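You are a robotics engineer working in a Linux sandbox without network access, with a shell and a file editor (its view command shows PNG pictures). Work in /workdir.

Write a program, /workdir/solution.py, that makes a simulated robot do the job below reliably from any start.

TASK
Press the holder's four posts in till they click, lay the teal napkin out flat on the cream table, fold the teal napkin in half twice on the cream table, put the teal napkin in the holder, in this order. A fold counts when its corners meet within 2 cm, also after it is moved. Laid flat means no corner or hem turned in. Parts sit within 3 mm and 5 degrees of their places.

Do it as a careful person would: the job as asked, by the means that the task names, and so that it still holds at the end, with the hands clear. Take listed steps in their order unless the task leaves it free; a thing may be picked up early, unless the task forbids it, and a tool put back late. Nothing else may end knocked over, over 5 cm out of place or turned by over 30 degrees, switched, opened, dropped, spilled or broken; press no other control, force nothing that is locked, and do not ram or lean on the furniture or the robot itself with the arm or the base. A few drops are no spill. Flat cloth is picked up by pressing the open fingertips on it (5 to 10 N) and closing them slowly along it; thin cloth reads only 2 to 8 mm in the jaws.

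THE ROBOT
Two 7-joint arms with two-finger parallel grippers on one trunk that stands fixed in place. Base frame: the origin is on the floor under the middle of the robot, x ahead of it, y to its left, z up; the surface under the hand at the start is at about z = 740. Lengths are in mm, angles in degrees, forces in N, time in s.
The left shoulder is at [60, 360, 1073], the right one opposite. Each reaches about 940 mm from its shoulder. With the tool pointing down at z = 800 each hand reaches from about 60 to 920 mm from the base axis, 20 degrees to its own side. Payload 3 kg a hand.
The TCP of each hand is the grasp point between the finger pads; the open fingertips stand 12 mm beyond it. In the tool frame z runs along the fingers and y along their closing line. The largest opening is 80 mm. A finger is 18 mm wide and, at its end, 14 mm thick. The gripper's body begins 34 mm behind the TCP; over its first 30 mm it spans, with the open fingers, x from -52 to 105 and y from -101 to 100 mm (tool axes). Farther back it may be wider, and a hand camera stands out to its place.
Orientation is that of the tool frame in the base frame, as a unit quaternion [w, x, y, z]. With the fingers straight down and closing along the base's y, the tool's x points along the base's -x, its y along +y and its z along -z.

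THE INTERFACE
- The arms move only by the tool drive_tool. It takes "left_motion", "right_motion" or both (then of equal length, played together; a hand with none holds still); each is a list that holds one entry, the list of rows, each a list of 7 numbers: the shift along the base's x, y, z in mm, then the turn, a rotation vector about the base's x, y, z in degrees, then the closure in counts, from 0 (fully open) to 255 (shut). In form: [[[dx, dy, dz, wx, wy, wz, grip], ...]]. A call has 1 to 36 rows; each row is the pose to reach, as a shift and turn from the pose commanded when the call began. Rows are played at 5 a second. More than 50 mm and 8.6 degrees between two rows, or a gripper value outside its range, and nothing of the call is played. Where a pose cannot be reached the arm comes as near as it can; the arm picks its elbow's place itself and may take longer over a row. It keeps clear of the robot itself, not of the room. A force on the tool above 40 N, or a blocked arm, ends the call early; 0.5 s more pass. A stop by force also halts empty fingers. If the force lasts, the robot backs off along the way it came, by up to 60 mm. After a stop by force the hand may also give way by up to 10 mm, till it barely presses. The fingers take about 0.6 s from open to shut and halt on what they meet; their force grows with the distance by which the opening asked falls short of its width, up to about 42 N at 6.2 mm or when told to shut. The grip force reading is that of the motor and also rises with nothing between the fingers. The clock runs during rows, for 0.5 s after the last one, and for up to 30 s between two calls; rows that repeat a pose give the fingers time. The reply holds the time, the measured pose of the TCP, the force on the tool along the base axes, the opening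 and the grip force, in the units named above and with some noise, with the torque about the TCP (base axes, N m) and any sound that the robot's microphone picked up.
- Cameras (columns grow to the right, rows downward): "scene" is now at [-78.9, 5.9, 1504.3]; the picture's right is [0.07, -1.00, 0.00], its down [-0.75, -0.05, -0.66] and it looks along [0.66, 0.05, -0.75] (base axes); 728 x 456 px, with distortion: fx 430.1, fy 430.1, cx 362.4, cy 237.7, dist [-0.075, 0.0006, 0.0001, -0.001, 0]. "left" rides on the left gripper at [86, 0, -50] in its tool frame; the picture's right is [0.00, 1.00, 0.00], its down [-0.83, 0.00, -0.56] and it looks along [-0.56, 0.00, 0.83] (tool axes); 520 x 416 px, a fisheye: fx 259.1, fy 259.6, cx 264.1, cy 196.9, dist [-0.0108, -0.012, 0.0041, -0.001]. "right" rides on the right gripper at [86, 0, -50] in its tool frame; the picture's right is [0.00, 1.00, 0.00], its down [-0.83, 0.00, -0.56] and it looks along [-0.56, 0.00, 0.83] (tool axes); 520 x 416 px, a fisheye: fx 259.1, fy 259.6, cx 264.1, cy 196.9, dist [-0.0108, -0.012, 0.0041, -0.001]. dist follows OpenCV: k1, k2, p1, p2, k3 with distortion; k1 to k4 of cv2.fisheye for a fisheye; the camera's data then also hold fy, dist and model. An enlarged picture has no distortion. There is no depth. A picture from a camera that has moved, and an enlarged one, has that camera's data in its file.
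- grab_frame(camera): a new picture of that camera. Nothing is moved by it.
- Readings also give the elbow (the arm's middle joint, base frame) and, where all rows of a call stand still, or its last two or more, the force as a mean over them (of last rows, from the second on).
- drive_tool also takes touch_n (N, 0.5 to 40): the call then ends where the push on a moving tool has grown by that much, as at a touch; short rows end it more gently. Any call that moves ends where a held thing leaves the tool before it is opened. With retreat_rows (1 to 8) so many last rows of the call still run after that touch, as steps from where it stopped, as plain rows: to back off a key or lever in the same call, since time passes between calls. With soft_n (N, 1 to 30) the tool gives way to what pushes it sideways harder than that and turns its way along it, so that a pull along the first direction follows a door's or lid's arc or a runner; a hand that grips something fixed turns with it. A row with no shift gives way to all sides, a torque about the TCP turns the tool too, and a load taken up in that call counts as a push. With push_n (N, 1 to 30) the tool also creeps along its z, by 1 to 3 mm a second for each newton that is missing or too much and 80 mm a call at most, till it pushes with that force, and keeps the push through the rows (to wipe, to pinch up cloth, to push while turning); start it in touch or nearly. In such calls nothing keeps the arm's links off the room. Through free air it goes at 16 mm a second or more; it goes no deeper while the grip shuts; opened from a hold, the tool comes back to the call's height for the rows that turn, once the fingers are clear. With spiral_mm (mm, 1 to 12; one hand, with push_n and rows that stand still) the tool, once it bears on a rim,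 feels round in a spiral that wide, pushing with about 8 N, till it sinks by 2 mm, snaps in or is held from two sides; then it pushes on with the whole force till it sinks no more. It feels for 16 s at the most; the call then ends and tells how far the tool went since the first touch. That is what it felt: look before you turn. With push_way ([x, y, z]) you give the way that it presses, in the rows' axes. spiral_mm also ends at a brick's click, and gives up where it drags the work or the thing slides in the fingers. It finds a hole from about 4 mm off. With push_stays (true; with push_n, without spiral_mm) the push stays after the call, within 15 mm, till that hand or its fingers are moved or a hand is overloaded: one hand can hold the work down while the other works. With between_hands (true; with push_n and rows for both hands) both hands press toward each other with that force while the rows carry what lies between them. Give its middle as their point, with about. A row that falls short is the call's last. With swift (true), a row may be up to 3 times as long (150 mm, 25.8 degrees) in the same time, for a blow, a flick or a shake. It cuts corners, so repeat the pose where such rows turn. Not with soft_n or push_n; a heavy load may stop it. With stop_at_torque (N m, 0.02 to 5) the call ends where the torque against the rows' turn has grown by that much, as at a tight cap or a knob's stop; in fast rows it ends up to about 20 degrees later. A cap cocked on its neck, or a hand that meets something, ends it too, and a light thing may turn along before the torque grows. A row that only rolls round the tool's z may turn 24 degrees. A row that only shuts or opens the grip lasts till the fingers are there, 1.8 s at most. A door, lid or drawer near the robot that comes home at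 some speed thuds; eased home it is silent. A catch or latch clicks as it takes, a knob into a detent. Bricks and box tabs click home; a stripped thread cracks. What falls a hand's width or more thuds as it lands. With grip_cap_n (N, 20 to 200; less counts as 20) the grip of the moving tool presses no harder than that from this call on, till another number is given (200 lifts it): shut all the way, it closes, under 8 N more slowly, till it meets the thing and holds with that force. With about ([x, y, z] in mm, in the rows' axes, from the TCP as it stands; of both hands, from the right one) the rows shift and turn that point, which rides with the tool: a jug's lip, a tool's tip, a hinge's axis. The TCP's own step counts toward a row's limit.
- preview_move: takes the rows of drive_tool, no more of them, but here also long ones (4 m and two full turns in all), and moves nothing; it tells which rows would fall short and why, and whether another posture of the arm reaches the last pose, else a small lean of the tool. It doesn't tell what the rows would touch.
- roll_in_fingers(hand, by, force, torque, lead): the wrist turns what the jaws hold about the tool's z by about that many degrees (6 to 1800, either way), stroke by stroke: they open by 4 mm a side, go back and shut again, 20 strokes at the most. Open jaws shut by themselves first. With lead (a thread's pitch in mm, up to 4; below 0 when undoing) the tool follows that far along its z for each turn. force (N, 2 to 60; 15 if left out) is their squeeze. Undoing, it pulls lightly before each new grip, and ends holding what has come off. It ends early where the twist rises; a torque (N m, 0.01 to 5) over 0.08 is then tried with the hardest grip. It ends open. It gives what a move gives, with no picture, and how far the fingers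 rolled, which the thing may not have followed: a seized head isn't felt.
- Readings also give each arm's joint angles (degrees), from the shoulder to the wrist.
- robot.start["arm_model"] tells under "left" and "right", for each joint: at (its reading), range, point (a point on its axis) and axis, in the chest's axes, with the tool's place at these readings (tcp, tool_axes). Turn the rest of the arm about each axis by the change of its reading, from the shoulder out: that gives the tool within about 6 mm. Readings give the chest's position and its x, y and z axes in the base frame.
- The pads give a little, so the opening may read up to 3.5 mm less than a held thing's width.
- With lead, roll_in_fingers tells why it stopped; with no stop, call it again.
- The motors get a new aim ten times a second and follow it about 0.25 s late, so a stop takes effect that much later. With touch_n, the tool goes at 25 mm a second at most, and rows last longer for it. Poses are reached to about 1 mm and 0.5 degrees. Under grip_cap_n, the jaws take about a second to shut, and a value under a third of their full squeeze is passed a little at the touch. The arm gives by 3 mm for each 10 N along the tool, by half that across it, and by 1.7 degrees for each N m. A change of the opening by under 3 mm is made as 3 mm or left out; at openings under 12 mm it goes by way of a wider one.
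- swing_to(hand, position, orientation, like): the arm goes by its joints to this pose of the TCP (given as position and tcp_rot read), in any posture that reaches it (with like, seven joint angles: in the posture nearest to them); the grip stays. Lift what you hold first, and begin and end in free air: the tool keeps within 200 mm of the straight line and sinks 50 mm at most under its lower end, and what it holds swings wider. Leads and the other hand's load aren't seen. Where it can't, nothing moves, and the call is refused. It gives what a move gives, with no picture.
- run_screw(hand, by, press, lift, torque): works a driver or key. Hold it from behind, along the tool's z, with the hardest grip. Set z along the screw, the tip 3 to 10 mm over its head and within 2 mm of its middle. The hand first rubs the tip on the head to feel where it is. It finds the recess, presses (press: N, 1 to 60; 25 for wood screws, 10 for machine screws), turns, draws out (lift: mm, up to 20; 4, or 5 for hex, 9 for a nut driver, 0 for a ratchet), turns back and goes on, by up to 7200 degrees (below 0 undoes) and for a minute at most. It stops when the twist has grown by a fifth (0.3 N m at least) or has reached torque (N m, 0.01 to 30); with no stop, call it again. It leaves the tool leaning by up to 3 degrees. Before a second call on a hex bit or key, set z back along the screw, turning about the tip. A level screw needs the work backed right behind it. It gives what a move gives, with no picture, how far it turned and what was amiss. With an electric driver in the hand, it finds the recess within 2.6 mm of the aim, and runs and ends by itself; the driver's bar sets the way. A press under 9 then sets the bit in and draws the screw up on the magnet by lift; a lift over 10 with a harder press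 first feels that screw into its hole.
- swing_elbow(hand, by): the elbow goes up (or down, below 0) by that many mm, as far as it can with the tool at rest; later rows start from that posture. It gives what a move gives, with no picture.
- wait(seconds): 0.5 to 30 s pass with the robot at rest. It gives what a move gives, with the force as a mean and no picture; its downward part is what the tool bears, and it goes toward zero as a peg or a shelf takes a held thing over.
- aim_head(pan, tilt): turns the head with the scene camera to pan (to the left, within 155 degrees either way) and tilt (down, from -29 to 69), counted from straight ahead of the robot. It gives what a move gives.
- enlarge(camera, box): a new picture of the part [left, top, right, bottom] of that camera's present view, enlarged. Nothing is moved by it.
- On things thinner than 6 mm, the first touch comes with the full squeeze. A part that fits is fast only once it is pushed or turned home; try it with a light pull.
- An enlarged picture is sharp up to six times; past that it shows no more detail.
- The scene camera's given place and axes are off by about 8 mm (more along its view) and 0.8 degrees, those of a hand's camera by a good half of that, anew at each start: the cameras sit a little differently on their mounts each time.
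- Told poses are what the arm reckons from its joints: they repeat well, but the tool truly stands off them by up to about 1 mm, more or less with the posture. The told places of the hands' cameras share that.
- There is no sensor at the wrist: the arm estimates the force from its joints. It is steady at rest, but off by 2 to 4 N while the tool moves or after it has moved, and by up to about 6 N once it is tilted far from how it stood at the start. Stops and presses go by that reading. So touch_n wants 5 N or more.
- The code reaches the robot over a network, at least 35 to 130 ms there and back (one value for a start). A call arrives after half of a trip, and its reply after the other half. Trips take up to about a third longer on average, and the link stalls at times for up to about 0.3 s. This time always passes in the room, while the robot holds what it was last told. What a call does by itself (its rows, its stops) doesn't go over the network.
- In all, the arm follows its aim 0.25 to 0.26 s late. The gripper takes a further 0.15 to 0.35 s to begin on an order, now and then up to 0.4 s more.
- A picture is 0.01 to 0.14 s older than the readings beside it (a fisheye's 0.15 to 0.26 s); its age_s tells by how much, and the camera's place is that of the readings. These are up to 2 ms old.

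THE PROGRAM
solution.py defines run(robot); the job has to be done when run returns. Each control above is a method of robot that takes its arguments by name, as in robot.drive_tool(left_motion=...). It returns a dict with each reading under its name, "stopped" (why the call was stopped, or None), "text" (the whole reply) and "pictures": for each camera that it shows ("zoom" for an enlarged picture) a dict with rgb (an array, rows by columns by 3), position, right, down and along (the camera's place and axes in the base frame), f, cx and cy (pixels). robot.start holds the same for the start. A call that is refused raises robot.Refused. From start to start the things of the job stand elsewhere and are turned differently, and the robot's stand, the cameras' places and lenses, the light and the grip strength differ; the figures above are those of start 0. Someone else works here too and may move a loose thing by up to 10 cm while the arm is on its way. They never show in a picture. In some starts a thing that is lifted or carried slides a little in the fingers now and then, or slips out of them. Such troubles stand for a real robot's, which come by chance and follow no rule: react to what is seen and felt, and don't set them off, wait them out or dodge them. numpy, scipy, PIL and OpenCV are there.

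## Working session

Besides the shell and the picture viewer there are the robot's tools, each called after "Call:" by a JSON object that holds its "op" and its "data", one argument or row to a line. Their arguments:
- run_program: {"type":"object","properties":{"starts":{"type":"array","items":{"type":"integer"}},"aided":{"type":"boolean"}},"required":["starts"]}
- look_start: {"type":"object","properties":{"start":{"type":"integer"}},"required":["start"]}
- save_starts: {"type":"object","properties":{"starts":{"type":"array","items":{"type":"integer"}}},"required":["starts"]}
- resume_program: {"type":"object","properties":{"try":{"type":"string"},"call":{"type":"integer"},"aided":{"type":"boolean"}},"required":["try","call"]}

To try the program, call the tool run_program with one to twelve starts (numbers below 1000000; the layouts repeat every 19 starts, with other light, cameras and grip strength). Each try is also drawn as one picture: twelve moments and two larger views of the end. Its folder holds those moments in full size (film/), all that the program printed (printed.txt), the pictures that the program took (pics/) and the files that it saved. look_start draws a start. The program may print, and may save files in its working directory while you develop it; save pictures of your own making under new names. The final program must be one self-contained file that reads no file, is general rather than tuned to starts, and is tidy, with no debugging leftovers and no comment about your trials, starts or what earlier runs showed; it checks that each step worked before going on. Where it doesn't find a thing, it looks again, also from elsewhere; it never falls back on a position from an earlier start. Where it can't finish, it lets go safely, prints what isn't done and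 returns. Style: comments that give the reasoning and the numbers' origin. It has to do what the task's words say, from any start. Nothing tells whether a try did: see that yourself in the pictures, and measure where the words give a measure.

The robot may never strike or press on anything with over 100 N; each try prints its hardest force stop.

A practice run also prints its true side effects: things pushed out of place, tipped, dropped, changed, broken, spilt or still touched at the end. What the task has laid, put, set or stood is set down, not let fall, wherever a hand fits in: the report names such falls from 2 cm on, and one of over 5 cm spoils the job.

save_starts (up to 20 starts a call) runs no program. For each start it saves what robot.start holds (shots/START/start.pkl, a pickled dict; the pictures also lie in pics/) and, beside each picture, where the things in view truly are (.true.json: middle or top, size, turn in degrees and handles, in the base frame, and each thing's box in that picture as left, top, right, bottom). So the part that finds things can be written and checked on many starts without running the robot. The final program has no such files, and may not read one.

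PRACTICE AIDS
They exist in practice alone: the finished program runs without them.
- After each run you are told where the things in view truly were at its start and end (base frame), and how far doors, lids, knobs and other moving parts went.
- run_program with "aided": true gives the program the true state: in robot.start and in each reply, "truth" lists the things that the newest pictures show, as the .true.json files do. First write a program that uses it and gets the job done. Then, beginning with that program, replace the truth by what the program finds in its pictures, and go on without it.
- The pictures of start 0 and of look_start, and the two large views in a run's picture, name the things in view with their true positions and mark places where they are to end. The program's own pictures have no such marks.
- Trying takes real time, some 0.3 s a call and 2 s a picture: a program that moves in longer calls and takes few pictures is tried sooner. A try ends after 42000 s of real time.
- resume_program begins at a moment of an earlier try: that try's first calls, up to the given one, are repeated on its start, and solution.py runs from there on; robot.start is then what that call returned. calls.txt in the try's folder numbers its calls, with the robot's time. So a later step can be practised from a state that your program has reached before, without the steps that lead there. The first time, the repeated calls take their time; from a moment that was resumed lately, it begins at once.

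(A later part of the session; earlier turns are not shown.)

View /workdir/v/a.png

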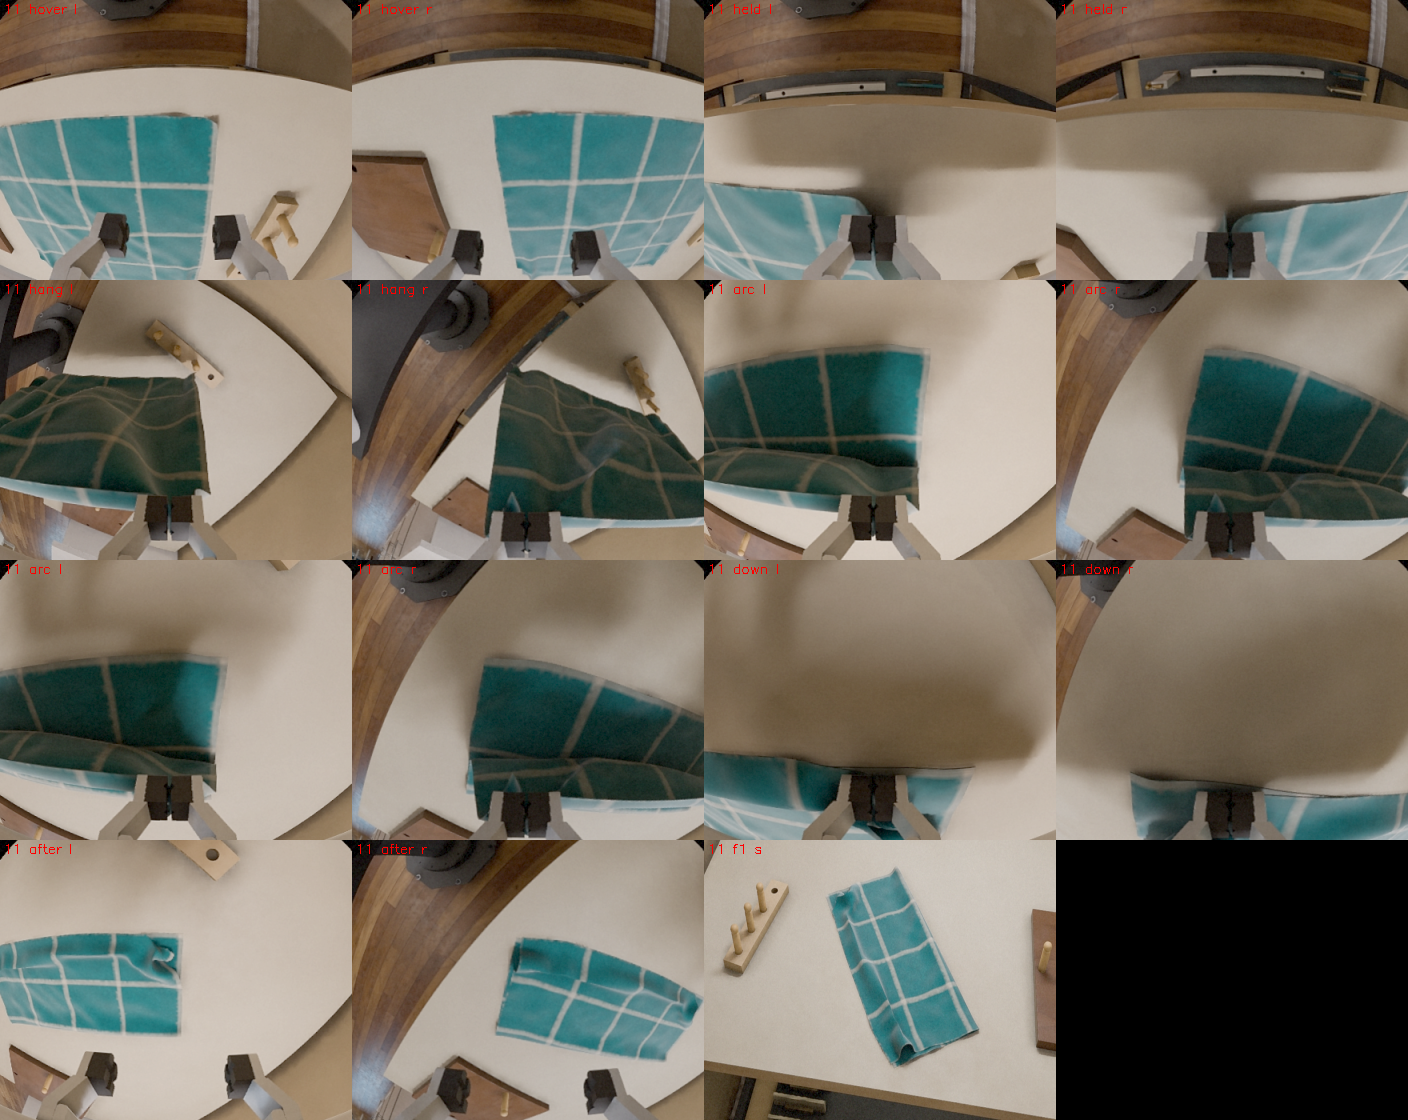

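```bash
cd /workdir && python3 - <<'EOF'
import sys; sys.path.insert(0,'/tmp')
from ed import *
between(G,'''        # Closer than 150 mm the arms dodge each other, and the left one meets the wall''','''    def lay_way(''','''        return sights

''')
between(G,'''    def take_edge(self''','''        held = hands.pinch(poses)''','''    def take_edge(self, outline, facing, length, pinch_at, route):
        """Takes up the edge that faces about that way by its ends, if a route then leads on; True if both hands hold."""
        hands, (out, reach) = self.hands, outline.side(facing)
        along = {hand: SIDE[hand] * np.sign(out[0]) * left_of(-out) for hand in HANDS}
        corners = {hand: outline.box[:2] + reach * out - length / 2 * along[hand] for hand in HANDS}
        pinches = {hand: pinch_at(corners[hand], -out, along[hand]) for hand in HANDS}
        poses = hands.plan(pinches, route)
        sights = poses and self.sight(outline, pinches, poses)
        if not sights:
            log("  no edge", poses, {h: hands.stances(h, p) for h, p in pinches.items()})  # DEV
            return False
        shifts = {}
        for hand, (view, shift) in sights.items():
            found = find_corner(view, self.room.cream[hand], corners[hand] + shift, -out, along[hand], 26.0)
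            shifts[hand] = shift if found is None else found[0] - corners[hand]
            log("  end", hand, shift, found and found[0] - corners[hand], found and near_truth(self.rig, found[0], -out, along[hand]))  # DEV
        poses = shifted(poses, shifts)
''')
sub(G,'''        poses = {hand: pose.moved(at(sights[hand][1], 0)) for hand, pose in poses.items()}
''','''        poses = shifted(poses, {hand: shift for hand, (_, shift) in sights.items()})
''')
sub(G,'self.take_edge(outline, 180, hem_pinch, route)','self.take_edge(outline, 180, NAPKIN, hem_pinch, route)')
sub(G,'self.take_edge(outline, 180, functools','self.take_edge(outline, 180, NAPKIN / 2, functools')
sub(G,'self.take_edge(outline, SLANT + 90, functools','self.take_edge(outline, SLANT + 90, NAPKIN / 2, functools')
sub(G,'''        marks = ((-140, hang + 8), (-40, hang - 14), (35, hang - 58), (NAPKIN / 2 + 8, hang - NAPKIN / 2 - 8))''',
'''        # More than half is laid down; rolling that back keeps the upper half taut.
        marks = ((-140, hang + 8), (-50, hang - 28), (25, hang - 72), (NAPKIN / 2 + 38, hang - NAPKIN / 2 - 58))''')
sub(G,'''            return [hold.poses(hem + 240 * ahead, TOUCH_Z + 155, wrap(angle_of(ahead), 180))]''',
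'''            return [hold.poses(hem + s * ahead, TOUCH_Z + z, wrap(angle_of(ahead), 180)) for s, z in ((240, 155), (225, 105))]''')
sub(F,'''class Hands:
''','''def shifted(poses, shifts):
    """The hands' poses, each shifted level. Hands that stand close keep their gap, or the arms would dodge each other."""
    hold = Hold(poses)
    if 0 < hold.gap < 175:
        line = left_of(heading(hold.angle))
        mean = np.mean([shift @ line for shift in shifts.values()])
        shifts = {hand: shift + (mean - shift @ line) * line for hand, shift in shifts.items()}
    return {hand: pose.moved(at(shifts[hand], 0)) for hand, pose in poses.items()}


class Hands:
''')
EOF
cat > /tmp/t21.py <<'EOF'
import sys; sys.path.insert(0,'/tmp')
from off import *
class O:
    def __init__(s,box,length,width): s.box,s.length,s.width=np.array(box),length,width
    side=m.Outline.side
for run,lane,hy in(('055_start11',86,-333),('055_start0',133,-283),('055_start5',74,-333),('055_start2',133,-283),('055_start7',183,-235)):
    R=room_for(run); R.seated={0,1,2,3}; R.lane=lane; n=m.Napkin(R); R.holder=np.array([n.spot[0]+85,hy,0.]); H=n.hands
    plan=H.plan
    def pl(P,route):
        p=plan(P,route); print(run[-7:],p and {h[0]:(q.p.round().tolist(),round(q.yaw),round(q.tilt)) for h,q in p.items()})
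        if p is None:
            S={h:H.stances(h,q) for h,q in P.items()}; print('   ',{h:len(s) for h,s in S.items()})
            for a in S['left']:
                for b in S['right']:
                    ps=dict(left=a[1],right=b[1]); w=route(m.Hold(ps))
                    print('    ',H.apart(list(ps.values())),w and [s and [(R.clear(h,q,0.),round(R.wall_gap(q))) for h,q in s.items()] for s in w])
        else: print('      leans',[round(np.linalg.norm(s['left'].lean)) for s in route(m.Hold(p))])
    H.plan=pl
    for x in (630,): n.fold_first(O([x,lane,0],372,372))
    for d in(-20,20): n.fold_second(O([n.spot[0]+d,n.spot[1]-d,30],372,186))
    y=n.spot[1]-(n.spot[0]-590)*0.577; R.holder=np.array([580.,y-282,0]); n.load(O([590,y,30],186,186))
EOF
python3 src/build.py z40.py state=055_start11; python3 /tmp/t21.py
```

```text
2396 lines
start11 {'l': ([448.0, 239.0, 753.0], 0, -6), 'r': ([448.0, -67.0, 752.0], 0, 0)}
      leans [0, 0, 0, 0, 0, 0, 0, 0, 40, 16, 0, 0, 0, 0, 0]
start11 {'l': ([457.0, 77.0, 752.0], -60, 0), 'r': ([531.0, -51.0, 753.0], 120, 10)}
      leans [0, 0, 0, 0, 0, 0, 0, 0]
start11 {'l': ([497.0, 37.0, 753.0], -60, 5), 'r': ([571.0, -91.0, 753.0], 120, 10)}
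      leans [5, 5, 5, 5, 5, 5, 5, 5]
start11 {'l': ([613.0, 135.0, 753.0], -60, 10), 'r': ([687.0, 7.0, 753.0], 120, 10)}
      leans [10, 10, 10, 10, 10, 10, 10, 10, 10, 10]
_start0 {'l': ([448.0, 286.0, 753.0], 0, -6), 'r': ([448.0, -20.0, 752.0], 0, 0)}
      leans [0, 0, 0, 0, 0, 0, 0, 0, 32, 8, 0, 0, 0, 0, 0]
_start0 {'l': ([457.0, 97.0, 752.0], -60, 0), 'r': ([531.0, -31.0, 753.0], 120, 10)}
      leans [0, 0, 0, 0, 0, 0, 0, 0]
_start0 {'l': ([497.0, 57.0, 753.0], -60, 5), 'r': ([571.0, -71.0, 753.0], 120, 10)}
      leans [5, 5, 5, 5, 5, 5, 5, 5]
_start0 {'l': ([613.0, 155.0, 753.0], -60, 10), 'r': ([687.0, 27.0, 753.0], 120, 10)}
      leans [10, 10, 10, 10, 10, 10, 10, 10, 10, 10]
_start5 {'l': ([448.0, 227.0, 753.0], 0, -6), 'r': ([448.0, -79.0, 752.0], 0, 0)}
      leans [0, 0, 0, 0, 0, 0, 0, 0, 40, 16, 0, 0, 0, 0, 0]
_start5 {'l': ([457.0, 77.0, 752.0], -60, 0), 'r': ([531.0, -51.0, 753.0], 120, 10)}
      leans [0, 0, 0, 0, 0, 0, 0, 0]
_start5 {'l': ([497.0, 37.0, 753.0], -60, 5), 'r': ([571.0, -91.0, 753.0], 120, 10)}
      leans [5, 5, 5, 5, 5, 5, 5, 5]
_start5 {'l': ([613.0, 135.0, 753.0], -60, 10), 'r': ([687.0, 7.0, 753.0], 120, 10)}
      leans [10, 10, 10, 10, 10, 10, 10, 10, 10, 10]
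_start2 None
    {'left': 2, 'right': 2}
     True [[(np.True_, 178), (np.True_, 304)], [(np.True_, 134), (np.True_, 344)], [(np.True_, 108), (np.True_, 373)], [(np.True_, 98), (np.True_, 314)], [(np.True_, 79), (np.True_, 238)], [(np.True_, 79), (np.True_, 238)], [(np.True_, 129), (np.True_, 318)], [(np.True_, 91), (np.True_, 358)], [(np.False_, -3), (np.True_, 259)], [(np.True_, 26), (np.True_, 291)], [(np.True_, 48), (np.True_, 313)], [(np.True_, 66), (np.True_, 331)], [(np.True_, 84), (np.True_, 350)], [(np.True_, 92), (np.True_, 358)], [(np.True_, 100), (np.True_, 364)]]
     True False
     True False
     True False
_start2 {'l': ([422.0, 97.0, 753.0], -60, -5), 'r': ([496.0, -31.0, 753.0], 120, 10)}
      leans [5, 5, 5, 5, 5, 5, 5, 5]
_start2 {'l': ([462.0, 57.0, 752.0], -60, 0), 'r': ([536.0, -71.0, 753.0], 120, 10)}
      leans [0, 0, 0, 0, 0, 0, 0, 0]
_start2 {'l': ([613.0, 175.0, 753.0], -60, 10), 'r': ([687.0, 47.0, 753.0], 120, 10)}
      leans [10, 10, 10, 10, 10, 10, 10, 10, 10, 10]
_start7 None
    {'left': 2, 'right': 2}
     True [[(np.True_, 176), (np.True_, 306)], [(np.True_, 133), (np.True_, 346)], [(np.True_, 107), (np.True_, 372)], [(np.True_, 97), (np.True_, 313)], [(np.True_, 79), (np.True_, 237)], [(np.True_, 79), (np.True_, 237)], [(np.True_, 129), (np.True_, 319)], [(np.True_, 91), (np.True_, 359)], [(np.False_, -6), (np.True_, 254)], [(np.True_, 26), (np.True_, 291)], [(np.True_, 48), (np.True_, 313)], [(np.True_, 66), (np.True_, 332)], [(np.True_, 84), (np.True_, 351)], [(np.True_, 92), (np.True_, 360)], [(np.True_, 100), (np.True_, 366)]]
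     True False
     True False
     True False
_start7 {'l': ([422.0, 145.0, 753.0], -60, -5), 'r': ([496.0, 17.0, 753.0], 120, 10)}
      leans [5, 5, 5, 5, 5, 5, 5, 5]
_start7 {'l': ([462.0, 105.0, 752.0], -60, 0), 'r': ([536.0, -23.0, 753.0], 120, 10)}
      leans [0, 0, 0, 0, 0, 0, 0, 0]
_start7 None
    {'left': 1, 'right': 0}
```

```bash
cd /workdir && python3 - <<'EOF'
import sys; sys.path.insert(0,'/tmp')
from ed import *
sub(G,'''        """Where the napkin is folded: at 655 mm both wrists are well bent, if the far wall leaves room."""
        return np.array([min(655.0, self.room.table[0] + 48), ''','''        """Where the napkin is folded: the strip's near corner, 207 mm short of that, has to be on the table."""
        return np.array([max(602.0, self.near + 228), ''')
sub(G,'''        drawn = max(0.0, (outline.box[0] - 510) / -ahead[0])
        hem = outline.box[:2] + (drawn - NAPKIN / 2) * ahead
''','''        hem = outline.box[:2] - NAPKIN / 2 * ahead
        hem += max(0.0, dist(hem, SHOULDER["right"][:2]) - 765) * ahead
''')
EOF
cat > src/z41.py <<'EOF'
def run(robot):
    room=Room(robot); restore(room); room.park(); room.seated={0,1,2,3}; room.in_block=[]
    class O:
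        def __init__(s,box,length,width): s.box,s.length,s.width=np.array(box,float),length,width
        side=Outline.side
    for tx,ty in ((770,20),(720,70),(670,20),(620,20),(570,20),(570,70),(570,120)):
        room.table=np.array([tx,ty,0.]); room.block=np.array([tx-50,ty+370,0.]); n=Napkin(room); H=n.hands; plan=H.plan
        room.holder=np.array([n.spot[0]+85,ty-353,0.])
        def pl(P,route):
            p=plan(P,route); log('   ',p and {h[0]:(q.p[:2].round().tolist(),round(q.yaw),round(q.tilt)) for h,q in p.items()})
        H.plan=pl; log('table',tx,ty,n.spot)
        n.fold_first(O([max(tx-100,600),ty+65,0],372,372))
        for d in (-15,25): n.fold_second(O([n.spot[0]+d/2,n.spot[1]-d,30],372,186))
        hem=n.spot+186*heading(30); c=hem-(dist(hem,SHOULDER['right'][:2])-765+93)*heading(30); room.holder=np.array([580,c[1]-282,0]); log('  packet',c)
        n.load(O([*c,30],186,186))
EOF
python3 src/build.py z41.py state=055_start11
```

```text
2405 lines
```

Call:
{"op": "run_program", "data": {
  "starts": [11],
  "aided": true
}}

```text
start 11: the program ran to its end; ended at 6 s after 29 calls; force stops 0; side effects: none; picture: runs/083_start11/film.png
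truly, at the start (base frame, mm): napkin holder middle [669.0, -214.0, 749.0], turned -94.0 degrees; beech post middle [608.0, 372.0, 778.0], turned -101.0 degrees; beech post middle [657.0, 362.0, 778.0], turned -101.0 degrees; beech post middle [706.0, 352.0, 778.0], turned -101.0 degrees; beech post middle [755.0, 342.0, 778.0], turned -101.0 degrees; teal napkin middle [649.0, 181.0, 763.0], its own corners [[565.0, 176.0, 741.0], [666.0, 65.0, 741.0], [644.0, 150.0, 794.0], [603.0, 307.0, 741.0]], 20% lying open; cream table top [770.0, 20.0, 740.0], turned -90.0 degrees; holder top [669.0, -214.0, 758.0], turned -94.0 degrees; drilled block middle [682.0, 357.0, 749.0], turned -101.0 degrees
truly, at the end (base frame, mm): napkin holder middle [669.0, -214.0, 749.0], turned -94.0 degrees; beech post middle [608.0, 372.0, 778.0], turned -101.0 degrees; beech post middle [657.0, 362.0, 778.0], turned -101.0 degrees; beech post middle [706.0, 352.0, 778.0], turned -101.0 degrees; beech post middle [755.0, 342.0, 778.0], turned -101.0 degrees; teal napkin middle [649.0, 181.0, 763.0], its own corners [[565.0, 176.0, 741.0], [666.0, 65.0, 741.0], [644.0, 150.0, 794.0], [603.0, 307.0, 741.0]], 20% lying open; cream table top [770.0, 20.0, 740.0], turned -90.0 degrees; holder top [669.0, -214.0, 758.0], turned -94.0 degrees
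```

```bash
cd /workdir; R=$(ls runs | tail -1); echo $R; src/lg.sh runs/$R 1,100 150 "no edge"
```

```text
083_start11
table 770 20 [653. 80.]
 {'l': ([488, 238], 0, -6), 'r': ([488, -68], 0, 0)}
 {'l': ([467, 72], -60, 0), 'r': ([541, -56], 120, 10)}
 {'l': ([487, 32], -60, 5), 'r': ([561, -96], 120, 10)}
 packet [596.3 47.3]
 {'l': ([619, 140], -60, 10), 'r': ([693, 12], 120, 10)}
table 720 70 [603. 100.]
 {'l': ([438, 288], 0, -6), 'r': ([438, -18], 0, 0)}
 preview left hand would fall short: row 4 (row 4: the arm would meet the other arm; short by 95 mm and 0 degrees; another posture of the arm reaches 
 None
 preview left hand would fall short: row 4 (row 4: the arm would meet the other arm; short by 12 mm and 0 degrees; another posture of the arm reaches 
 None
 packet [570.7 81.4]
 {'l': ([593, 174], -60, 10), 'r': ([667, 46], 120, 10)}
table 670 20 [602. 80.]
 {'l': ([418, 238], 0, -6), 'r': ([418, -68], 0, -6)}
 preview right hand would fall short: row 12 (row 12: the arm would meet the other arm; short by 9 mm and 0 degrees; another posture of the arm reache
 None
 preview left hand would fall short: row 4 (row 4: the arm would meet the other arm; short by 64 mm and 0 degrees; another posture of the arm reaches 
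 None
 packet [581. 67.9]
 {'l': ([604, 161], -60, 10), 'r': ([678, 32], 120, 10)}
table 620 20 [602. 80.]
 {'l': ([418, 238], 0, -6), 'r': ([418, -68], 0, -6)}
 preview right hand would fall short: row 12 (row 12: the arm would meet the other arm; short by 9 mm and 0 degrees; another posture of the arm reache
 None
 preview left hand would fall short: row 4 (row 4: the arm would meet the other arm; short by 64 mm and 0 degrees; another posture of the arm reaches 
 None
 packet [581. 67.9]
 {'l': ([604, 161], -60, 10), 'r': ([678, 32], 120, 10)}
table 570 20 [602. 80.]
 {'l': ([418, 238], 0, -6), 'r': ([418, -68], 0, -6)}
 preview right hand would fall short: row 12 (row 12: the arm would meet the other arm; short by 9 mm and 0 degrees; another posture of the arm reache
 None
 preview left hand would fall short: row 4 (row 4: the arm would meet the other arm; short by 64 mm and 0 degrees; another posture of the arm reaches 
 None
 packet [581. 67.9]
 {'l': ([604, 161], -60, 10), 'r': ([678, 32], 120, 10)}
table 570 70 [602. 100.]
 {'l': ([418, 288], 0, -15), 'r': ([418, -18], 0, 0)}
 preview left hand would fall short: row 4 (row 4: the arm would meet the other arm; short by 95 mm and 0 degrees; another posture of the arm reaches 
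 None
 preview left hand would fall short: row 4 (row 4: the arm would meet the other arm; short by 12 mm and 0 degrees; another posture of the arm reaches 
 None
 packet [570.4 81.7]
 {'l': ([593, 175], -60, 10), 'r': ([667, 46], 120, 10)}
table 570 120 [602. 150.]
 None
 {'l': ([416, 142], -60, -5), 'r': ([490, 14], 120, 10)}
 preview left hand would fall short: row 4 (row 4: the arm would meet the other arm; short by 74 mm and 0 degrees; another posture of the arm reaches 
 None
 packet [542.9 115.9]
 {'l': ([566, 209], -60, 5), 'r': ([640, 80], 120, 10)}
```

```bash
cd /workdir && python3 - <<'EOF'
import sys; sys.path.insert(0,'/tmp')
from ed import *
sub(G,'''        """Where the napkin is folded: the strip's near corner, 207 mm short of that, has to be on the table."""
        return np.array([max(602.0, self.near + 228), ''','''        """Where the napkin is folded: at 655 mm both wrists are well bent, if the far wall leaves room."""
        return np.array([min(655.0, self.room.table[0] + 35), ''')
between(F,'''        """Whether the hands' bodies keep 8 mm between them."""''','''        body = np.vstack''','''        """Whether the hands' bodies keep 8 mm between them, and the wrists as much as the robot wants."""
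        if len(poses) == 2 and dist(*(pose.p - 150 * pose.rot[:, 2] for pose in poses)) < 180:
            return False
''')
between(F,'''                pose = next((pose for pose in poses if self.room.clear''','''        return sorted(out, key''','''                poses = (pose for pose in poses if self.room.clear(hand, pose, pinch.jaws) and wrist_bend(hand, pose) > 24)
                out += [(0.3 * abs(turn) + abs(pose.tilt) ** 1.1 + 0.1 * abs(yaw - bearing(hand, pinch.place)), pose)
                        for pose in itertools.islice(poses, 1 if pinch.slack else 4)]
''')
sub(F,'tilts=(10, 5, 0, -5))','tilts=(5, 10, 15, 0, 20, -5))')
sub(F,'{"left": 24.0, "right": 14.0}','{"left": 22.0, "right": 18.0}')
EOF
python3 src/build.py z41.py state=055_start11;  python3 /tmp/t21.py | tail -16 | cut -c1-700
```

```text
2406 lines
     False [[(np.True_, 385), (np.True_, 259)], [(np.True_, 377), (np.True_, 266)], [(np.True_, 346), (np.True_, 298)], [(np.True_, 330), (np.True_, 274)], [(np.True_, 316), (np.True_, 250)], [(np.True_, 298), (np.True_, 225)], [(np.True_, 287), (np.True_, 214)], [(np.True_, 275), (np.True_, 202)]]
     False [[(np.True_, 385), (np.True_, 291)], [(np.True_, 377), (np.True_, 299)], [(np.True_, 346), (np.True_, 307)], [(np.True_, 330), (np.True_, 280)], [(np.True_, 316), (np.True_, 256)], [(np.True_, 298), (np.True_, 231)], [(np.True_, 287), (np.True_, 220)], [(np.True_, 275), (np.True_, 207)]]
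     False [[(np.True_, 385), (np.True_, 252)], [(np.True_, 377), (np.True_, 260)], [(np.True_, 346), (np.True_, 291)], [(np.True_, 330), (np.True_, 270)], [(np.True_, 316), (np.True_, 246)], [(np.True_, 298), (np.True_, 221)], [(np.True_, 287), (np.True_, 210)], [(np.True_, 275), (np.True_, 197)]]
     False [[(np.True_, 385), (np.True_, 294)], [(np.True_, 377), (np.True_, 302)], [(np.True_, 346), (np.True_, 309)], [(np.True_, 330), (np.True_, 282)], [(np.True_, 316), (np.True_, 257)], [(np.True_, 298), (np.True_, 233)], [(np.True_, 287), (np.True_, 221)], [(np.True_, 275), (np.True_, 209)]]
     False [[(np.True_, 385), (np.True_, 247)], [(np.True_, 377), (np.True_, 254)], [(np.True_, 346), (np.True_, 286)], [(np.True_, 330), (np.True_, 266)], [(np.True_, 316), (np.True_, 242)], [(np.True_, 298), (np.True_, 217)], [(np.True_, 287), (np.True_, 206)], [(np.True_, 275), (np.True_, 194)]]
_start7 None
    {'left': 1, 'right': 7}
     False [[(np.True_, 365), (np.True_, 224)], [(np.True_, 373), (np.True_, 231)], [(np.True_, 338), (np.True_, 263)], [(np.True_, 311), (np.True_, 242)], [(np.True_, 287), (np.True_, 218)], [(np.True_, 262), (np.True_, 193)], [(np.True_, 251), (np.True_, 182)], [(np.True_, 239), (np.True_, 170)]]
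     False [[(np.True_, 365), (np.True_, 246)], [(np.True_, 373), (np.True_, 254)], [(np.True_, 338), (np.True_, 270)], [(np.True_, 311), (np.True_, 242)], [(np.True_, 287), (np.True_, 218)], [(np.True_, 262), (np.True_, 193)], [(np.True_, 251), (np.True_, 182)], [(np.True_, 239), (np.True_, 170)]]
     False [[(np.True_, 365), (np.True_, 217)], [(np.True_, 373), (np.True_, 224)], [(np.True_, 338), (np.True_, 255)], [(np.True_, 311), (np.True_, 238)], [(np.True_, 287), (np.True_, 214)], [(np.True_, 262), (np.True_, 189)], [(np.True_, 251), (np.True_, 178)], [(np.True_, 239), (np.True_, 166)]]
     False [[(np.True_, 365), (np.True_, 249)], [(np.True_, 373), (np.True_, 257)], [(np.True_, 338), (np.True_, 271)], [(np.True_, 311), (np.True_, 244)], [(np.True_, 287), (np.True_, 220)], [(np.True_, 262), (np.True_, 195)], [(np.True_, 251), (np.True_, 184)], [(np.True_, 239), (np.True_, 171)]]
     False [[(np.True_, 365), (np.True_, 210)], [(np.True_, 373), (np.True_, 218)], [(np.True_, 338), (np.True_, 249)], [(np.True_, 311), (np.True_, 234)], [(np.True_, 287), (np.True_, 210)], [(np.True_, 262), (np.True_, 185)], [(np.True_, 251), (np.True_, 174)], [(np.True_, 239), (np.True_, 161)]]
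     False [[(np.True_, 365), (np.True_, 252)], [(np.True_, 373), (np.True_, 260)], [(np.True_, 338), (np.True_, 273)], [(np.True_, 311), (np.True_, 246)], [(np.True_, 287), (np.True_, 221)], [(np.True_, 262), (np.True_, 197)], [(np.True_, 251), (np.True_, 185)], [(np.True_, 239), (np.True_, 173)]]
     False [[(np.True_, 365), (np.True_, 205)], [(np.True_, 373), (np.True_, 212)], [(np.True_, 338), (np.True_, 243)], [(np.True_, 311), (np.True_, 230)], [(np.True_, 287), (np.True_, 206)], [(np.True_, 262), (np.True_, 181)], [(np.True_, 251), (np.True_, 170)], [(np.True_, 239), (np.True_, 158)]]
_start7 None
    {'left': 4, 'right': 0}
```

Call:
{"op": "run_program", "data": {
  "starts": [11],
  "aided": true
}}

```text
start 11: the program ran to its end; ended at 5 s after 24 calls; force stops 0; side effects: none; picture: runs/084_start11/film.png
truly, at the start (base frame, mm): napkin holder middle [669.0, -214.0, 749.0], turned -94.0 degrees; beech post middle [608.0, 372.0, 778.0], turned -101.0 degrees; beech post middle [657.0, 362.0, 778.0], turned -101.0 degrees; beech post middle [706.0, 352.0, 778.0], turned -101.0 degrees; beech post middle [755.0, 342.0, 778.0], turned -101.0 degrees; teal napkin middle [649.0, 181.0, 763.0], its own corners [[565.0, 176.0, 741.0], [666.0, 65.0, 741.0], [644.0, 150.0, 794.0], [603.0, 307.0, 741.0]], 20% lying open; cream table top [770.0, 20.0, 740.0], turned -90.0 degrees; holder top [669.0, -214.0, 758.0], turned -94.0 degrees; drilled block middle [682.0, 357.0, 749.0], turned -101.0 degrees
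truly, at the end (base frame, mm): napkin holder middle [669.0, -214.0, 749.0], turned -94.0 degrees; beech post middle [608.0, 372.0, 778.0], turned -101.0 degrees; beech post middle [657.0, 362.0, 778.0], turned -101.0 degrees; beech post middle [706.0, 352.0, 778.0], turned -101.0 degrees; beech post middle [755.0, 342.0, 778.0], turned -101.0 degrees; teal napkin middle [649.0, 181.0, 763.0], its own corners [[565.0, 176.0, 741.0], [666.0, 65.0, 741.0], [644.0, 150.0, 794.0], [603.0, 307.0, 741.0]], 20% lying open; cream table top [770.0, 20.0, 740.0], turned -90.0 degrees; holder top [669.0, -214.0, 758.0], turned -94.0 degrees
```

```bash
cd /workdir; R=$(ls runs | tail -1); echo $R; src/lg.sh runs/$R 1,100 150 "no edge"
```

```text
084_start11
table 770 20 [655. 80.]
 {'l': ([488, 238], 0, -6), 'r': ([488, -68], 0, 0)}
 {'l': ([468, 73], -60, 0), 'r': ([541, -53], 120, 15)}
 {'l': ([488, 33], -60, 5), 'r': ([561, -93], 120, 10)}
 packet [596.9 46.5]
 {'l': ([619, 141], -60, 10), 'r': ([692, 15], 120, 5)}
table 720 70 [655. 100.]
 {'l': ([438, 288], 0, -6), 'r': ([438, -18], 0, 0)}
 {'l': ([468, 93], -60, 0), 'r': ([541, -33], 120, 15)}
 None
 packet [586.8 60.6]
 {'l': ([608, 155], -60, 5), 'r': ([681, 29], 120, 10)}
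table 670 20 [655. 80.]
 {'l': ([418, 238], 0, -6), 'r': ([418, -68], 0, -6)}
 {'l': ([468, 73], -60, 0), 'r': ([541, -53], 120, 15)}
 {'l': ([488, 33], -60, 5), 'r': ([561, -93], 120, 10)}
 packet [596.9 46.5]
 {'l': ([619, 141], -60, 10), 'r': ([692, 15], 120, 5)}
table 620 20 [655. 80.]
 {'l': ([418, 238], 0, -6), 'r': ([418, -68], 0, -6)}
 {'l': ([468, 73], -60, 0), 'r': ([541, -53], 120, 15)}
 {'l': ([488, 33], -60, 5), 'r': ([561, -93], 120, 10)}
 packet [596.9 46.5]
 {'l': ([619, 141], -60, 10), 'r': ([692, 15], 120, 5)}
table 570 20 [605. 80.]
 {'l': ([418, 238], 0, -6), 'r': ([418, -68], 0, -6)}
 None
 preview left hand would fall short: row 4 (row 4: the arm would meet the other arm; short by 33 mm and 0 degrees; another posture of the arm reaches 
 None
 packet [581.9 66.7]
 {'l': ([604, 161], -60, 5), 'r': ([677, 35], 120, 10)}
table 570 70 [605. 100.]
 {'l': ([418, 288], 0, -15), 'r': ([418, -18], 0, 0)}
 None
 {'l': ([438, 53], -60, 0), 'r': ([511, -73], 120, 15)}
 packet [571.3 80.6]
 {'l': ([593, 175], -60, 5), 'r': ([666, 49], 120, 10)}
table 570 120 [605. 150.]
 None
 None
 None
 packet [543.9 114.7]
 {'l': ([566, 209], -60, 5), 'r': ([639, 83], 120, 10)}
```

```bash
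cd /workdir && cat > /tmp/t23.py <<'EOF'
import sys; sys.path.insert(0,'/tmp')
from off import *
for p in ((416,142),(420,100),(430,60),(430,20),(468,73),(488,33)):
    print(p,[ (t,round(m.wrist_bend('left',m.tilted(m.at(p,752),-60,t)))) for t in (-10,-5,0,5,10)])
EOF
python3 /tmp/t23.py; grep -h "stop:" runs/0[67]*/log.txt runs/08*/log.txt | grep -i "force\|N " | grep -v "as was asked\|touch" | cut -c1-260 | head -20
```

```text
(416, 142) [(-10, 33), (-5, 26), (0, 19), (5, 12), (10, 7)]
(420, 100) [(-10, 36), (-5, 29), (0, 22), (5, 15), (10, 8)]
(430, 60) [(-10, 40), (-5, 33), (0, 25), (5, 18), (10, 11)]
(430, 20) [(-10, 43), (-5, 35), (0, 28), (5, 21), (10, 13)]
(468, 73) [(-10, 42), (-5, 35), (0, 28), (5, 21), (10, 14)]
(488, 33) [(-10, 46), (-5, 39), (0, 32), (5, 25), (10, 18)]
      stop: stopped in row 5 (left hand): the held thing left the tool; the commanded pose is now the measured one {'left': <[526.8 267.7 754. ] yaw -47 lean [ 0.3 -0.4]>, 'right': <[510.8 -49.6 754.5] yaw 42 lean [0.5 1. ]>}
      stop: stopped in row 3 (left hand): the force on the tool passed its limit at 40 N (the readings are from after the  {'left': <[494.4 240.9 753.6] yaw -2 lean [-0.1 -1.7]>, 'right': <[488.7 -12.  753.9] yaw -2 lean [0.2 1.3]>}
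      stop: stopped in row 8 (left hand): the force on the tool passed its limit at 60 N (the readings are from after the  {'left': <[496.8 225.7 753.6] yaw -1 lean [-0.  -2.6]>, 'right': <[491.5   3.4 753.9] yaw -2 lean [0.  2.3]>}
      stop: stopped in row 4 (right hand): the force on the tool passed its limit at 54 N (the readings are from after the {'left': <[462.9 169.4 754.2] yaw -91 lean [2.6 0.1]>, 'right': <[440.8  12.3 753.5] yaw 90 lean [2.8 9.2]>}
      stop: stopped in row 12 (right hand): the force on the tool passed its limit at 59 N (the readings are from after th {'left': <[499.7 101.3 753.8] yaw -65 lean [3.2 1.1]>, 'right': <[572.8 -41.1 755.1] yaw 115 lean [-1.7  9.9]>}
```

```bash
cd /workdir && python3 - <<'EOF'
import sys; sys.path.insert(0,'/tmp')
from ed import *
sub(F,'itertools.islice(poses, 1 if pinch.slack else 4)','itertools.islice(poses, 1 if pinch.slack else None)')
sub(F,'return sorted(out, key=lambda option: option[0])[:7]','return sorted(out, key=lambda option: option[0])[:7 if pinch.slack else None]')
sub(F,'tilts=(5, 10, 15, 0, 20, -5))','tilts=range(-5, 21, 5))')
EOF
python3 src/build.py z40.py state=055_start11
cat > /tmp/t21.py <<'EOF'
import sys; sys.path.insert(0,'/tmp')
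from off import *
from dev import *
class O:
    def __init__(s,box,length,width): s.box,s.length,s.width=np.array(box,float),length,width
    side=m.Outline.side
room=room_for('055_start11'); room.seated={0,1,2,3}
for tx,ty in ((770,20),(720,70),(670,20),(620,70),(570,20),(570,70),(570,120)):
    room.table=np.array([tx,ty,0.]); room.block=np.array([tx-50,ty+370,0.]); n=m.Napkin(room); H=n.hands; plan=H.plan; R=room
    room.holder=np.array([n.spot[0]+85,ty-353,0.])
    def pl(P,route):
        p=plan(P,route); print('   ',p and {h[0]:(q.p[:2].round().tolist(),round(q.yaw),round(q.tilt)) for h,q in p.items()})
        if p is None:
            S={h:H.stances(h,q) for h,q in P.items()}; print('   ',{h:len(s) for h,s in S.items()}); k=0
            for a in S['left']:
                for b in S['right']:
                    ps=dict(left=a[1],right=b[1]); w=H.apart(list(ps.values())) and route(m.Hold(ps))
                    if w and k<2: k+=1; print('    ',ps,[(i,s and {h:(q,round(R.wall_gap(q)),round(R.leeway(q,0))) for h,q in s.items() if not R.clear(h,q,0.)}) for i,s in enumerate(w) if not s or not all(R.clear(h,q,0.) for h,q in s.items())])
    H.plan=pl; print('table',tx,ty,n.spot)
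    n.fold_first(O([max(tx-100,610),ty+65,0],372,372))
    for d in (-15,25): n.fold_second(O([n.spot[0]+d/2,n.spot[1]-d,30],372,186))
    hem=n.spot+186*m.heading(30); c=hem-(m.dist(hem,m.SHOULDER['right'][:2])-765+93)*m.heading(30); room.holder=np.array([580,c[1]-282,0])
    n.load(O([*c,30],186,186))
EOF
python3 /tmp/t21.py | cut -c1-400
```

```text
2397 lines
table 770 20 [655.  80.]
    {'l': ([488.0, 238.0], 0, -6), 'r': ([488.0, -68.0], 0, 0)}
    {'l': ([468.0, 73.0], -60, 0), 'r': ([541.0, -53.0], 120, 15)}
    {'l': ([488.0, 33.0], -60, 5), 'r': ([561.0, -93.0], 120, 10)}
    {'l': ([619.0, 141.0], -60, 10), 'r': ([692.0, 15.0], 120, 5)}
table 720 70 [655. 100.]
    {'l': ([438.0, 288.0], 0, -6), 'r': ([438.0, -18.0], 0, 0)}
    {'l': ([468.0, 93.0], -60, 0), 'r': ([541.0, -33.0], 120, 15)}
    {'l': ([488.0, 53.0], -60, 0), 'r': ([561.0, -73.0], 120, 15)}
    {'l': ([608.0, 155.0], -60, 5), 'r': ([681.0, 29.0], 120, 10)}
table 670 20 [655.  80.]
    {'l': ([428.0, 238.0], 0, -6), 'r': ([428.0, -68.0], 0, 0)}
    {'l': ([468.0, 73.0], -60, 0), 'r': ([541.0, -53.0], 120, 15)}
    {'l': ([488.0, 33.0], -60, 5), 'r': ([561.0, -93.0], 120, 10)}
    {'l': ([619.0, 141.0], -60, 10), 'r': ([692.0, 15.0], 120, 5)}
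table 620 70 [655. 100.]
    {'l': ([428.0, 288.0], 0, -15), 'r': ([428.0, -18.0], 0, 0)}
    {'l': ([468.0, 93.0], -60, 0), 'r': ([541.0, -33.0], 120, 15)}
    {'l': ([488.0, 53.0], -60, 0), 'r': ([561.0, -73.0], 120, 15)}
    {'l': ([608.0, 155.0], -60, 5), 'r': ([681.0, 29.0], 120, 10)}
table 570 20 [605.  80.]
    {'l': ([428.0, 238.0], 0, -6), 'r': ([428.0, -68.0], 0, 0)}
    None
    {'left': 1, 'right': 10}
    {'l': ([438.0, 33.0], -60, 0), 'r': ([511.0, -93.0], 120, 15)}
    {'l': ([604.0, 161.0], -60, 5), 'r': ([677.0, 35.0], 120, 10)}
table 570 70 [605. 100.]
    {'l': ([428.0, 288.0], 0, -15), 'r': ([428.0, -18.0], 0, 0)}
    None
    {'left': 1, 'right': 10}
    {'l': ([438.0, 53.0], -60, 0), 'r': ([511.0, -73.0], 120, 15)}
    {'l': ([593.0, 175.0], -60, 5), 'r': ([666.0, 49.0], 120, 10)}
table 570 120 [605. 150.]
    None
    {'left': 4, 'right': 9}
     {'left': <[428.  338.  753.9] yaw 0 lean [-15.  -0.]>, 'right': <[428.  32. 752.] yaw 0 lean [0. 0.]>} [(4, None), (5, None)]
     {'left': <[428.  338.  753.9] yaw 0 lean [-15.  -0.]>, 'right': <[428.   32.  752.9] yaw 0 lean [6. 0.]>} [(4, None), (5, None)]
    None
    {'left': 1, 'right': 10}
    None
    {'left': 1, 'right': 10}
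    {'l': ([566.0, 209.0], -60, 5), 'r': ([639.0, 83.0], 120, 10)}
```

Call:
{"op": "resume_program", "data": {
  "try": "055_start11",
  "call": 211,
  "aided": true
}}

```text
start 11: the program ran to its end; ended at 808 s after 359 calls; force stops 1, the hardest at 51 N; side effects: none; picture: runs/085_start11/film.png
truly, at the start (base frame, mm): napkin holder middle [669.0, -214.0, 749.0], turned -94.0 degrees; beech post middle [608.0, 372.0, 778.0], turned -101.0 degrees; beech post middle [657.0, 362.0, 778.0], turned -101.0 degrees; beech post middle [706.0, 352.0, 778.0], turned -101.0 degrees; beech post middle [755.0, 342.0, 778.0], turned -101.0 degrees; teal napkin middle [649.0, 181.0, 763.0], its own corners [[565.0, 176.0, 741.0], [666.0, 65.0, 741.0], [644.0, 150.0, 794.0], [603.0, 307.0, 741.0]], 20% lying open; cream table top [770.0, 20.0, 740.0], turned -90.0 degrees; holder top [669.0, -214.0, 758.0], turned -94.0 degrees; drilled block middle [682.0, 357.0, 749.0], turned -101.0 degrees
truly, at the end (base frame, mm): napkin holder middle [595.0, -179.0, 749.0], turned -84.0 degrees; beech post middle [608.0, 373.0, 778.0], turned -101.0 degrees; beech post middle [657.0, 363.0, 778.0], turned -101.0 degrees; beech post middle [706.0, 354.0, 778.0], turned -99.0 degrees; beech post middle [582.0, -57.0, 779.0], turned -113.0 degrees; teal napkin middle [617.0, 93.0, 745.0], its own corners [[667.0, 225.0, 741.0], [652.0, 220.0, 750.0], [653.0, 215.0, 748.0], [572.0, 21.0, 756.0]], 27% lying open; cream table top [770.0, 20.0, 740.0], turned -90.0 degrees; holder top [595.0, -179.0, 758.0], turned -84.0 degrees
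truly, parts that move: drink can ring pull turns from 0 (shut) to 100 (open) degrees: -0 at the start, -0 to -0 on the way, -0 at the end
```

```bash
cd /workdir; R=$(ls runs | tail -1); echo $R; src/lg.sh runs/$R 4,80 240 shift
```

```text
085_start11
 pinch <[476.9 233.9 752.9] yaw 0 lean [-6. -0.]> <[478.4 -76.2 752. ] yaw 0> off [ 0.8 -0.1 1.5] [0.3 0.1 1.8] F [7. 8.5] w [2.2, 2.2] t 366.4
 @held 266 [2.2, 2.2] [[364, 60, -30], [-2, 14, -20], [-3, -268, -29], [360, -305, -30]]
 taut 266 288 [-2.3 1.4] [-2.2 0.4]
 @hang 288 [2.2, 2.2] [[12, 48, -342], [1, 13, -21], [-2, -300, -24], [21, -304, -342]]
 lying left (([-9.6, 24.8]), [(0, -3, 2)])
 lying right (([-22.4, 22.9]), [(3, 2, 1)])
 lying left (([-2.5, -0.4]), [(0, -1, 1)])
 lying right (([-3. , 0.5]), [(3, 5, -1)])
 @down 264 [2.2, 2.2] [[-10, 53, -14], [-3, 15, -14], [-1, -281, -14], [-3, -318, -14]]
 @after 347 [57.8, 58] [[-11, 13, -205], [-4, 8, -193], [0, -358, -204], [-5, -362, -205]]
SEE f1 [663. 106. 26.] 373 180 fill 0.937 cell 0 area 63 C 2 | open 0.49 top 763 hems 15 366 7 375 diag 371 370 z [741 753 742 741] t 400
misfit 13.84576416015625
 end left [-4.5 0. ] [-1.9 -7. ] [(2, 5, 9), (3, 1, 4)]
 end right [-7.5 9. ] [-3.3 8.3] []
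 stop: row 3 (right hand): the force on the tool passed its limit at 51 N (the readings are from after the {'left': <[480.5 94.2 753.5] yaw -64 lean [1.9 0.6]>, 'right': <[550.3 -32.7 755.6] yaw 116 lean [-6. 13.9]>}
 pinch <[477.1 95.5 752. ] yaw -64> <[546.8 -32.9 753.9] yaw 116 lean [-6.6 13.4]> off [ 1.1 -0.8 1.2] [ 0.1 -0.2 1.6] F [11.5 11.1] w [1.8, 1.8] t 414.9
 @held 146 [1.8, 1.8] [[347, 19, -32], [330, 21, -21], [1, 17, 7], [-25, 8, -32]]
 @drawn 144 [1.8, 1.8] [[275, 34, -116], [258, 35, -105], [1, 17, 7], [-43, -95, -116]]
 lying left (([-49.6, 11.3]), [(0, 0, 0), (1, 17, -1)])
 lying right (([-60.4, 17.6]), [])
 lying left (([-0. , -2.2]), [(0, -1, 0), (1, 17, -1)])
 lying right (([0., 3.]), [])
 @down 144 [1.8, 1.8] [[48, 18, -22], [30, 19, -10], [1, 17, 6], [-137, -111, -7]]
 @open 145 [66, 65.8] [[14, 19, -20], [-1, 22, -11], [-3, 17, -13], [-167, -115, -5]]
 @after 145 [66, 65.8] [[4, 19, -204], [-11, 21, -195], [-13, 16, -197], [-168, -125, -189]]
SEE f2 [627. 95. 30.] 186 183 fill 0.924 cell 0 area 31 C 1 | open 0.27 top 770 hems 18 5 210 226 diag 19 215 z [741 750 748 756] t 444
misfit 12.277467607729164
 slide: holder [ 656.5 -333.3 -2. ] goal [ 580. -180.4 0. ] [([658, -333, 749], 0, -92)] t 443.6
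 grip right <[ 659.7 -213.3 792. ] yaw 13> w 14 t 458
 slid <[ 660.7 -212.3 792. ] yaw 13> <[580. -59.4 792. ] yaw 15> [ 1.3 -3.7 0.5] [0.3, -0.23, 0.19]
 slide: holder [ 602.5 -179.9 9.5] goal [ 580. -180.4 0. ] [([602, -180, 749], 0, -80)] t 469.3
 grip right <[581. -62.6 792. ] yaw 35> w 13.8 t 483.5
 slid <[582.5 -60.6 792. ] yaw 35> <[580. -59.4 792. ] yaw 25> [ 2.1 -2.5 0.1] [0.25, -0.11, 0.34]
 slide: holder [ 600.7 -178.6 9.4] goal [ 580. -180.4 0. ] [([601, -179, 749], 0, -81)] t 491
 grip right <[580.5 -60.9 792. ] yaw 35> w 13.8 t 504.7
 slid <[581. -59.2 792. ] yaw 35> <[580. -59.4 792. ] yaw 25> [-1.2 1.3 0.2] [-0.08, -0.19, 0.34]
 slide: holder [ 601. -178.7 9.2] goal [ 580. -180.4 0. ] [([601, -179, 749], 0, -81)] t 512.2
 grip right <[580.4 -62.1 792. ] yaw 35> w 13.8 t 522.2
 slid <[581.6 -59.3 792. ] yaw 35> <[580. -59.4 792. ] yaw 25> [ 1.4 -1.2 -0.3] [-0.03, -0.05, 0.3]
 slide: holder [ 601.4 -179.3 9.2] goal [ 580. -180.4 0. ] [([601, -180, 749], 0, -81)] t 530.3
 grip right <[580.9 -61.8 792. ] yaw 34> w 13.8 t 544.3
 slid <[582.1 -59.8 792. ] yaw 34> <[580. -59.4 792. ] yaw 25> [-0.1 -2.1 0. ] [0.09, -0.12, 0.26]
 slide: holder [ 601.5 -179.3 8.9] goal [ 580. -180.4 0. ] [([601, -180, 749], 0, -81)] t 551.6
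 grip right <[581. -61.7 792. ] yaw 34> w 13.8 t 560.5
 slid <[582.8 -59.7 792. ] yaw 34> <[580. -59.4 792. ] yaw 25> [ 2.1 -0.6 0.2] [0.08, -0.17, 0.36]
SEE fetched [627. 95. 30.] 185 183 fill 0.925 cell 0 area 31 C 1 | open 0.27 top 770 hems 18 5 210 226 diag 19 215 z [741 750 748 756] t 568
 no edge None {'left': [(4.369420874911358, <[648.4 189.1 752. ] yaw -60>), (10.242515590351454, <[648.4 189.1 752.7] yaw -60 lean [-2.5 4.3]>), (10.242515590351454, <[648.4 189.1 752.7] yaw -60 lean [ 2.5 -4.3]>), (16.958674992853034, <[64
 @after 710 [66, 32] [[237, -155, -509], [222, -160, -500], [223, -165, -502], [142, -359, -494]]
SEE loaded [607. 92. 30.] 180 177 fill 0.927 cell 0 area 30 C 1 | open 0.27 top 770 hems 18 5 210 226 diag 19 215 z [741 750 748 756] t 568
 slide: holder [ 600.1 -179.2 8.9] goal [ 580. -178.9 0. ] [([600, -179, 749], 0, -81)] t 568.1
 grip right <[580.8 -61.6 792. ] yaw 34> w 13.8 t 580.5
 slid <[581.3 -59.6 792. ] yaw 34> <[580. -57.9 792. ] yaw 25> [ 1.2 -1.5 0.9] [0.04, -0.03, 0.31]
 slide: holder [ 599.7 -177.3 7.5] goal [ 580. -178.9 0. ] [([600, -177, 749], 0, -82)] t 588
 grip right <[581.9 -59.1 792. ] yaw 34> w 13.8 t 598.7
 slid <[583.9 -57.3 792. ] yaw 34> <[580. -57.9 792. ] yaw 26> [ 1.9 -1.6 0.1] [0.06, 0.04, 0.39]
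 slide: holder [ 599.1 -177.1 7.6] goal [ 580. -178.9 0. ] [([599, -177, 749], 0, -82)] t 606.6
 grip right <[581.2 -59.1 792. ] yaw 34> w 13.8 t 620.2
 slid <[583.2 -57.1 792. ] yaw 34> <[580. -57.9 792. ] yaw 26> [ 1.6 -0.8 3. ] [0.3, -0.2, 0.24]
 slide: holder [ 599.1 -177.1 7.6] goal [ 580. -178.9 0. ] [([599, -177, 749], 0, -82)] t 627.9
 grip right <[582. -59.2 792. ] yaw 34> w 13.8 t 639.6
 slid <[583.2 -57.2 792. ] yaw 34> <[580. -57.9 792. ] yaw 26> [ 1.3 0.1 -1.6] [0.13, -0.05, 0.32]
 slide: holder [ 597.7 -177.2 7.5] goal [ 580. -178.9 0. ] [([597, -178, 749], 0, -82)] t 648.7
 grip right <[580. -59. 792.] yaw 34> w 13.8 t 659.1
 slid <[582. -57.2 792. ] yaw 34> <[580. -57.9 792. ] yaw 26> [ 1. -0.3 -0.6] [0.12, 0.07, 0.33]
 slide: holder [ 597.8 -177.1 7.1] goal [ 580. -178.9 0. ] [([597, -178, 749], 0, -83)] t 666.6
 grip right <[581.5 -59.1 792. ] yaw 34> w 13.8 t 678
 slid <[582.8 -57.1 792. ] yaw 34> <[580. -57.9 792. ] yaw 27> [2.9 1.4 0.3] [0.1, 0, 0.38]
SEE fetched [627. 95. 30.] 185 183 fill 0.925 cell 0 area 31 C 1 | open 0.27 top 770 hems 18 5 210 226 diag 19 215 z [741 750 748 756] t 686
 no edge None {'left': [(4.369108612632799, <[648.4 189.1 752. ] yaw -60>), (10.242203328072895, <[648.4 189.1 752.7] yaw -60 lean [-2.5 4.3]>), (10.242203328072895, <[648.4 189.1 752.7] yaw -60 lean [ 2.5 -4.3]>), (16.958362730574475, <[64
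 @after 710 [66, 32] [[237, -154, -509], [222, -160, -500], [223, -165, -502], [142, -359, -494]]
SEE loaded [608. 92. 30.] 180 177 fill 0.925 cell 0 area 30 C 1 | open 0.27 top 770 hems 18 5 210 226 diag 19 215 z [741 750 748 756] t 686
 slide: holder [ 597.6 -178.1 6.9] goal [ 580. -179. 0.] [([597, -178, 749], 0, -83)] t 685.8
 grip right <[581.1 -59.5 792. ] yaw 33> w 13.8 t 698
 slid <[583.1 -58. 792. ] yaw 33> <[580. -58. 792.] yaw 27> [ 0.9 -0.1 -0.5] [0, -0.13, 0.38]
 slide: holder [ 596.5 -177.5 6.6] goal [ 580. -179. 0.] [([596, -178, 749], 0, -83)] t 705.5
 grip right <[580.5 -59.8 792. ] yaw 33> w 13.8 t 717.7
 slid <[582.5 -57.3 792. ] yaw 33> <[580. -58. 792.] yaw 27> [ 0.2 -3.2 0.9] [0.06, 0.03, 0.46]
```

```bash
cd /workdir && ls runs/085_start11 | head -20; grep -n "limit" runs/085_start11/*.txt | cut -c1-700; sed -n '236,250p' runs/085_start11/calls.txt | cut -c1-300; python3 /tmp/seq.py 085_start11 hover,held,drawn,arc,down,open,after,f1,f2 5 0.66 12..31
```

```text
calls.txt
film
film.png
log.txt
pics
printed.txt
seen.pkl
solution.py
state.pkl
runs/085_start11/log.txt:23:      stop: stopped in row 3 (right hand): the force on the tool passed its limit at 51 N (the readings are from after the {'left': <[480.5  94.2 753.5] yaw -64 lean [1.9 0.6]>, 'right': <[550.3 -32.7 755.6] yaw 116 lean [-6.  13.9]>}
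236 382.5 s grab_frame
237 384.6 s drive_tool
238 386.2 s drive_tool
239 387.8 s drive_tool
240 387.8 s grab_frame
241 387.9 s grab_frame
242 390.8 s drive_tool
243 392.2 s drive_tool
244 393.8 s drive_tool
245 393.8 s grab_frame
246 393.9 s grab_frame
247 396.7 s swing_to
248 399.8 s swing_to
249 399.9 s grab_frame
250 400.0 s enlarge
```

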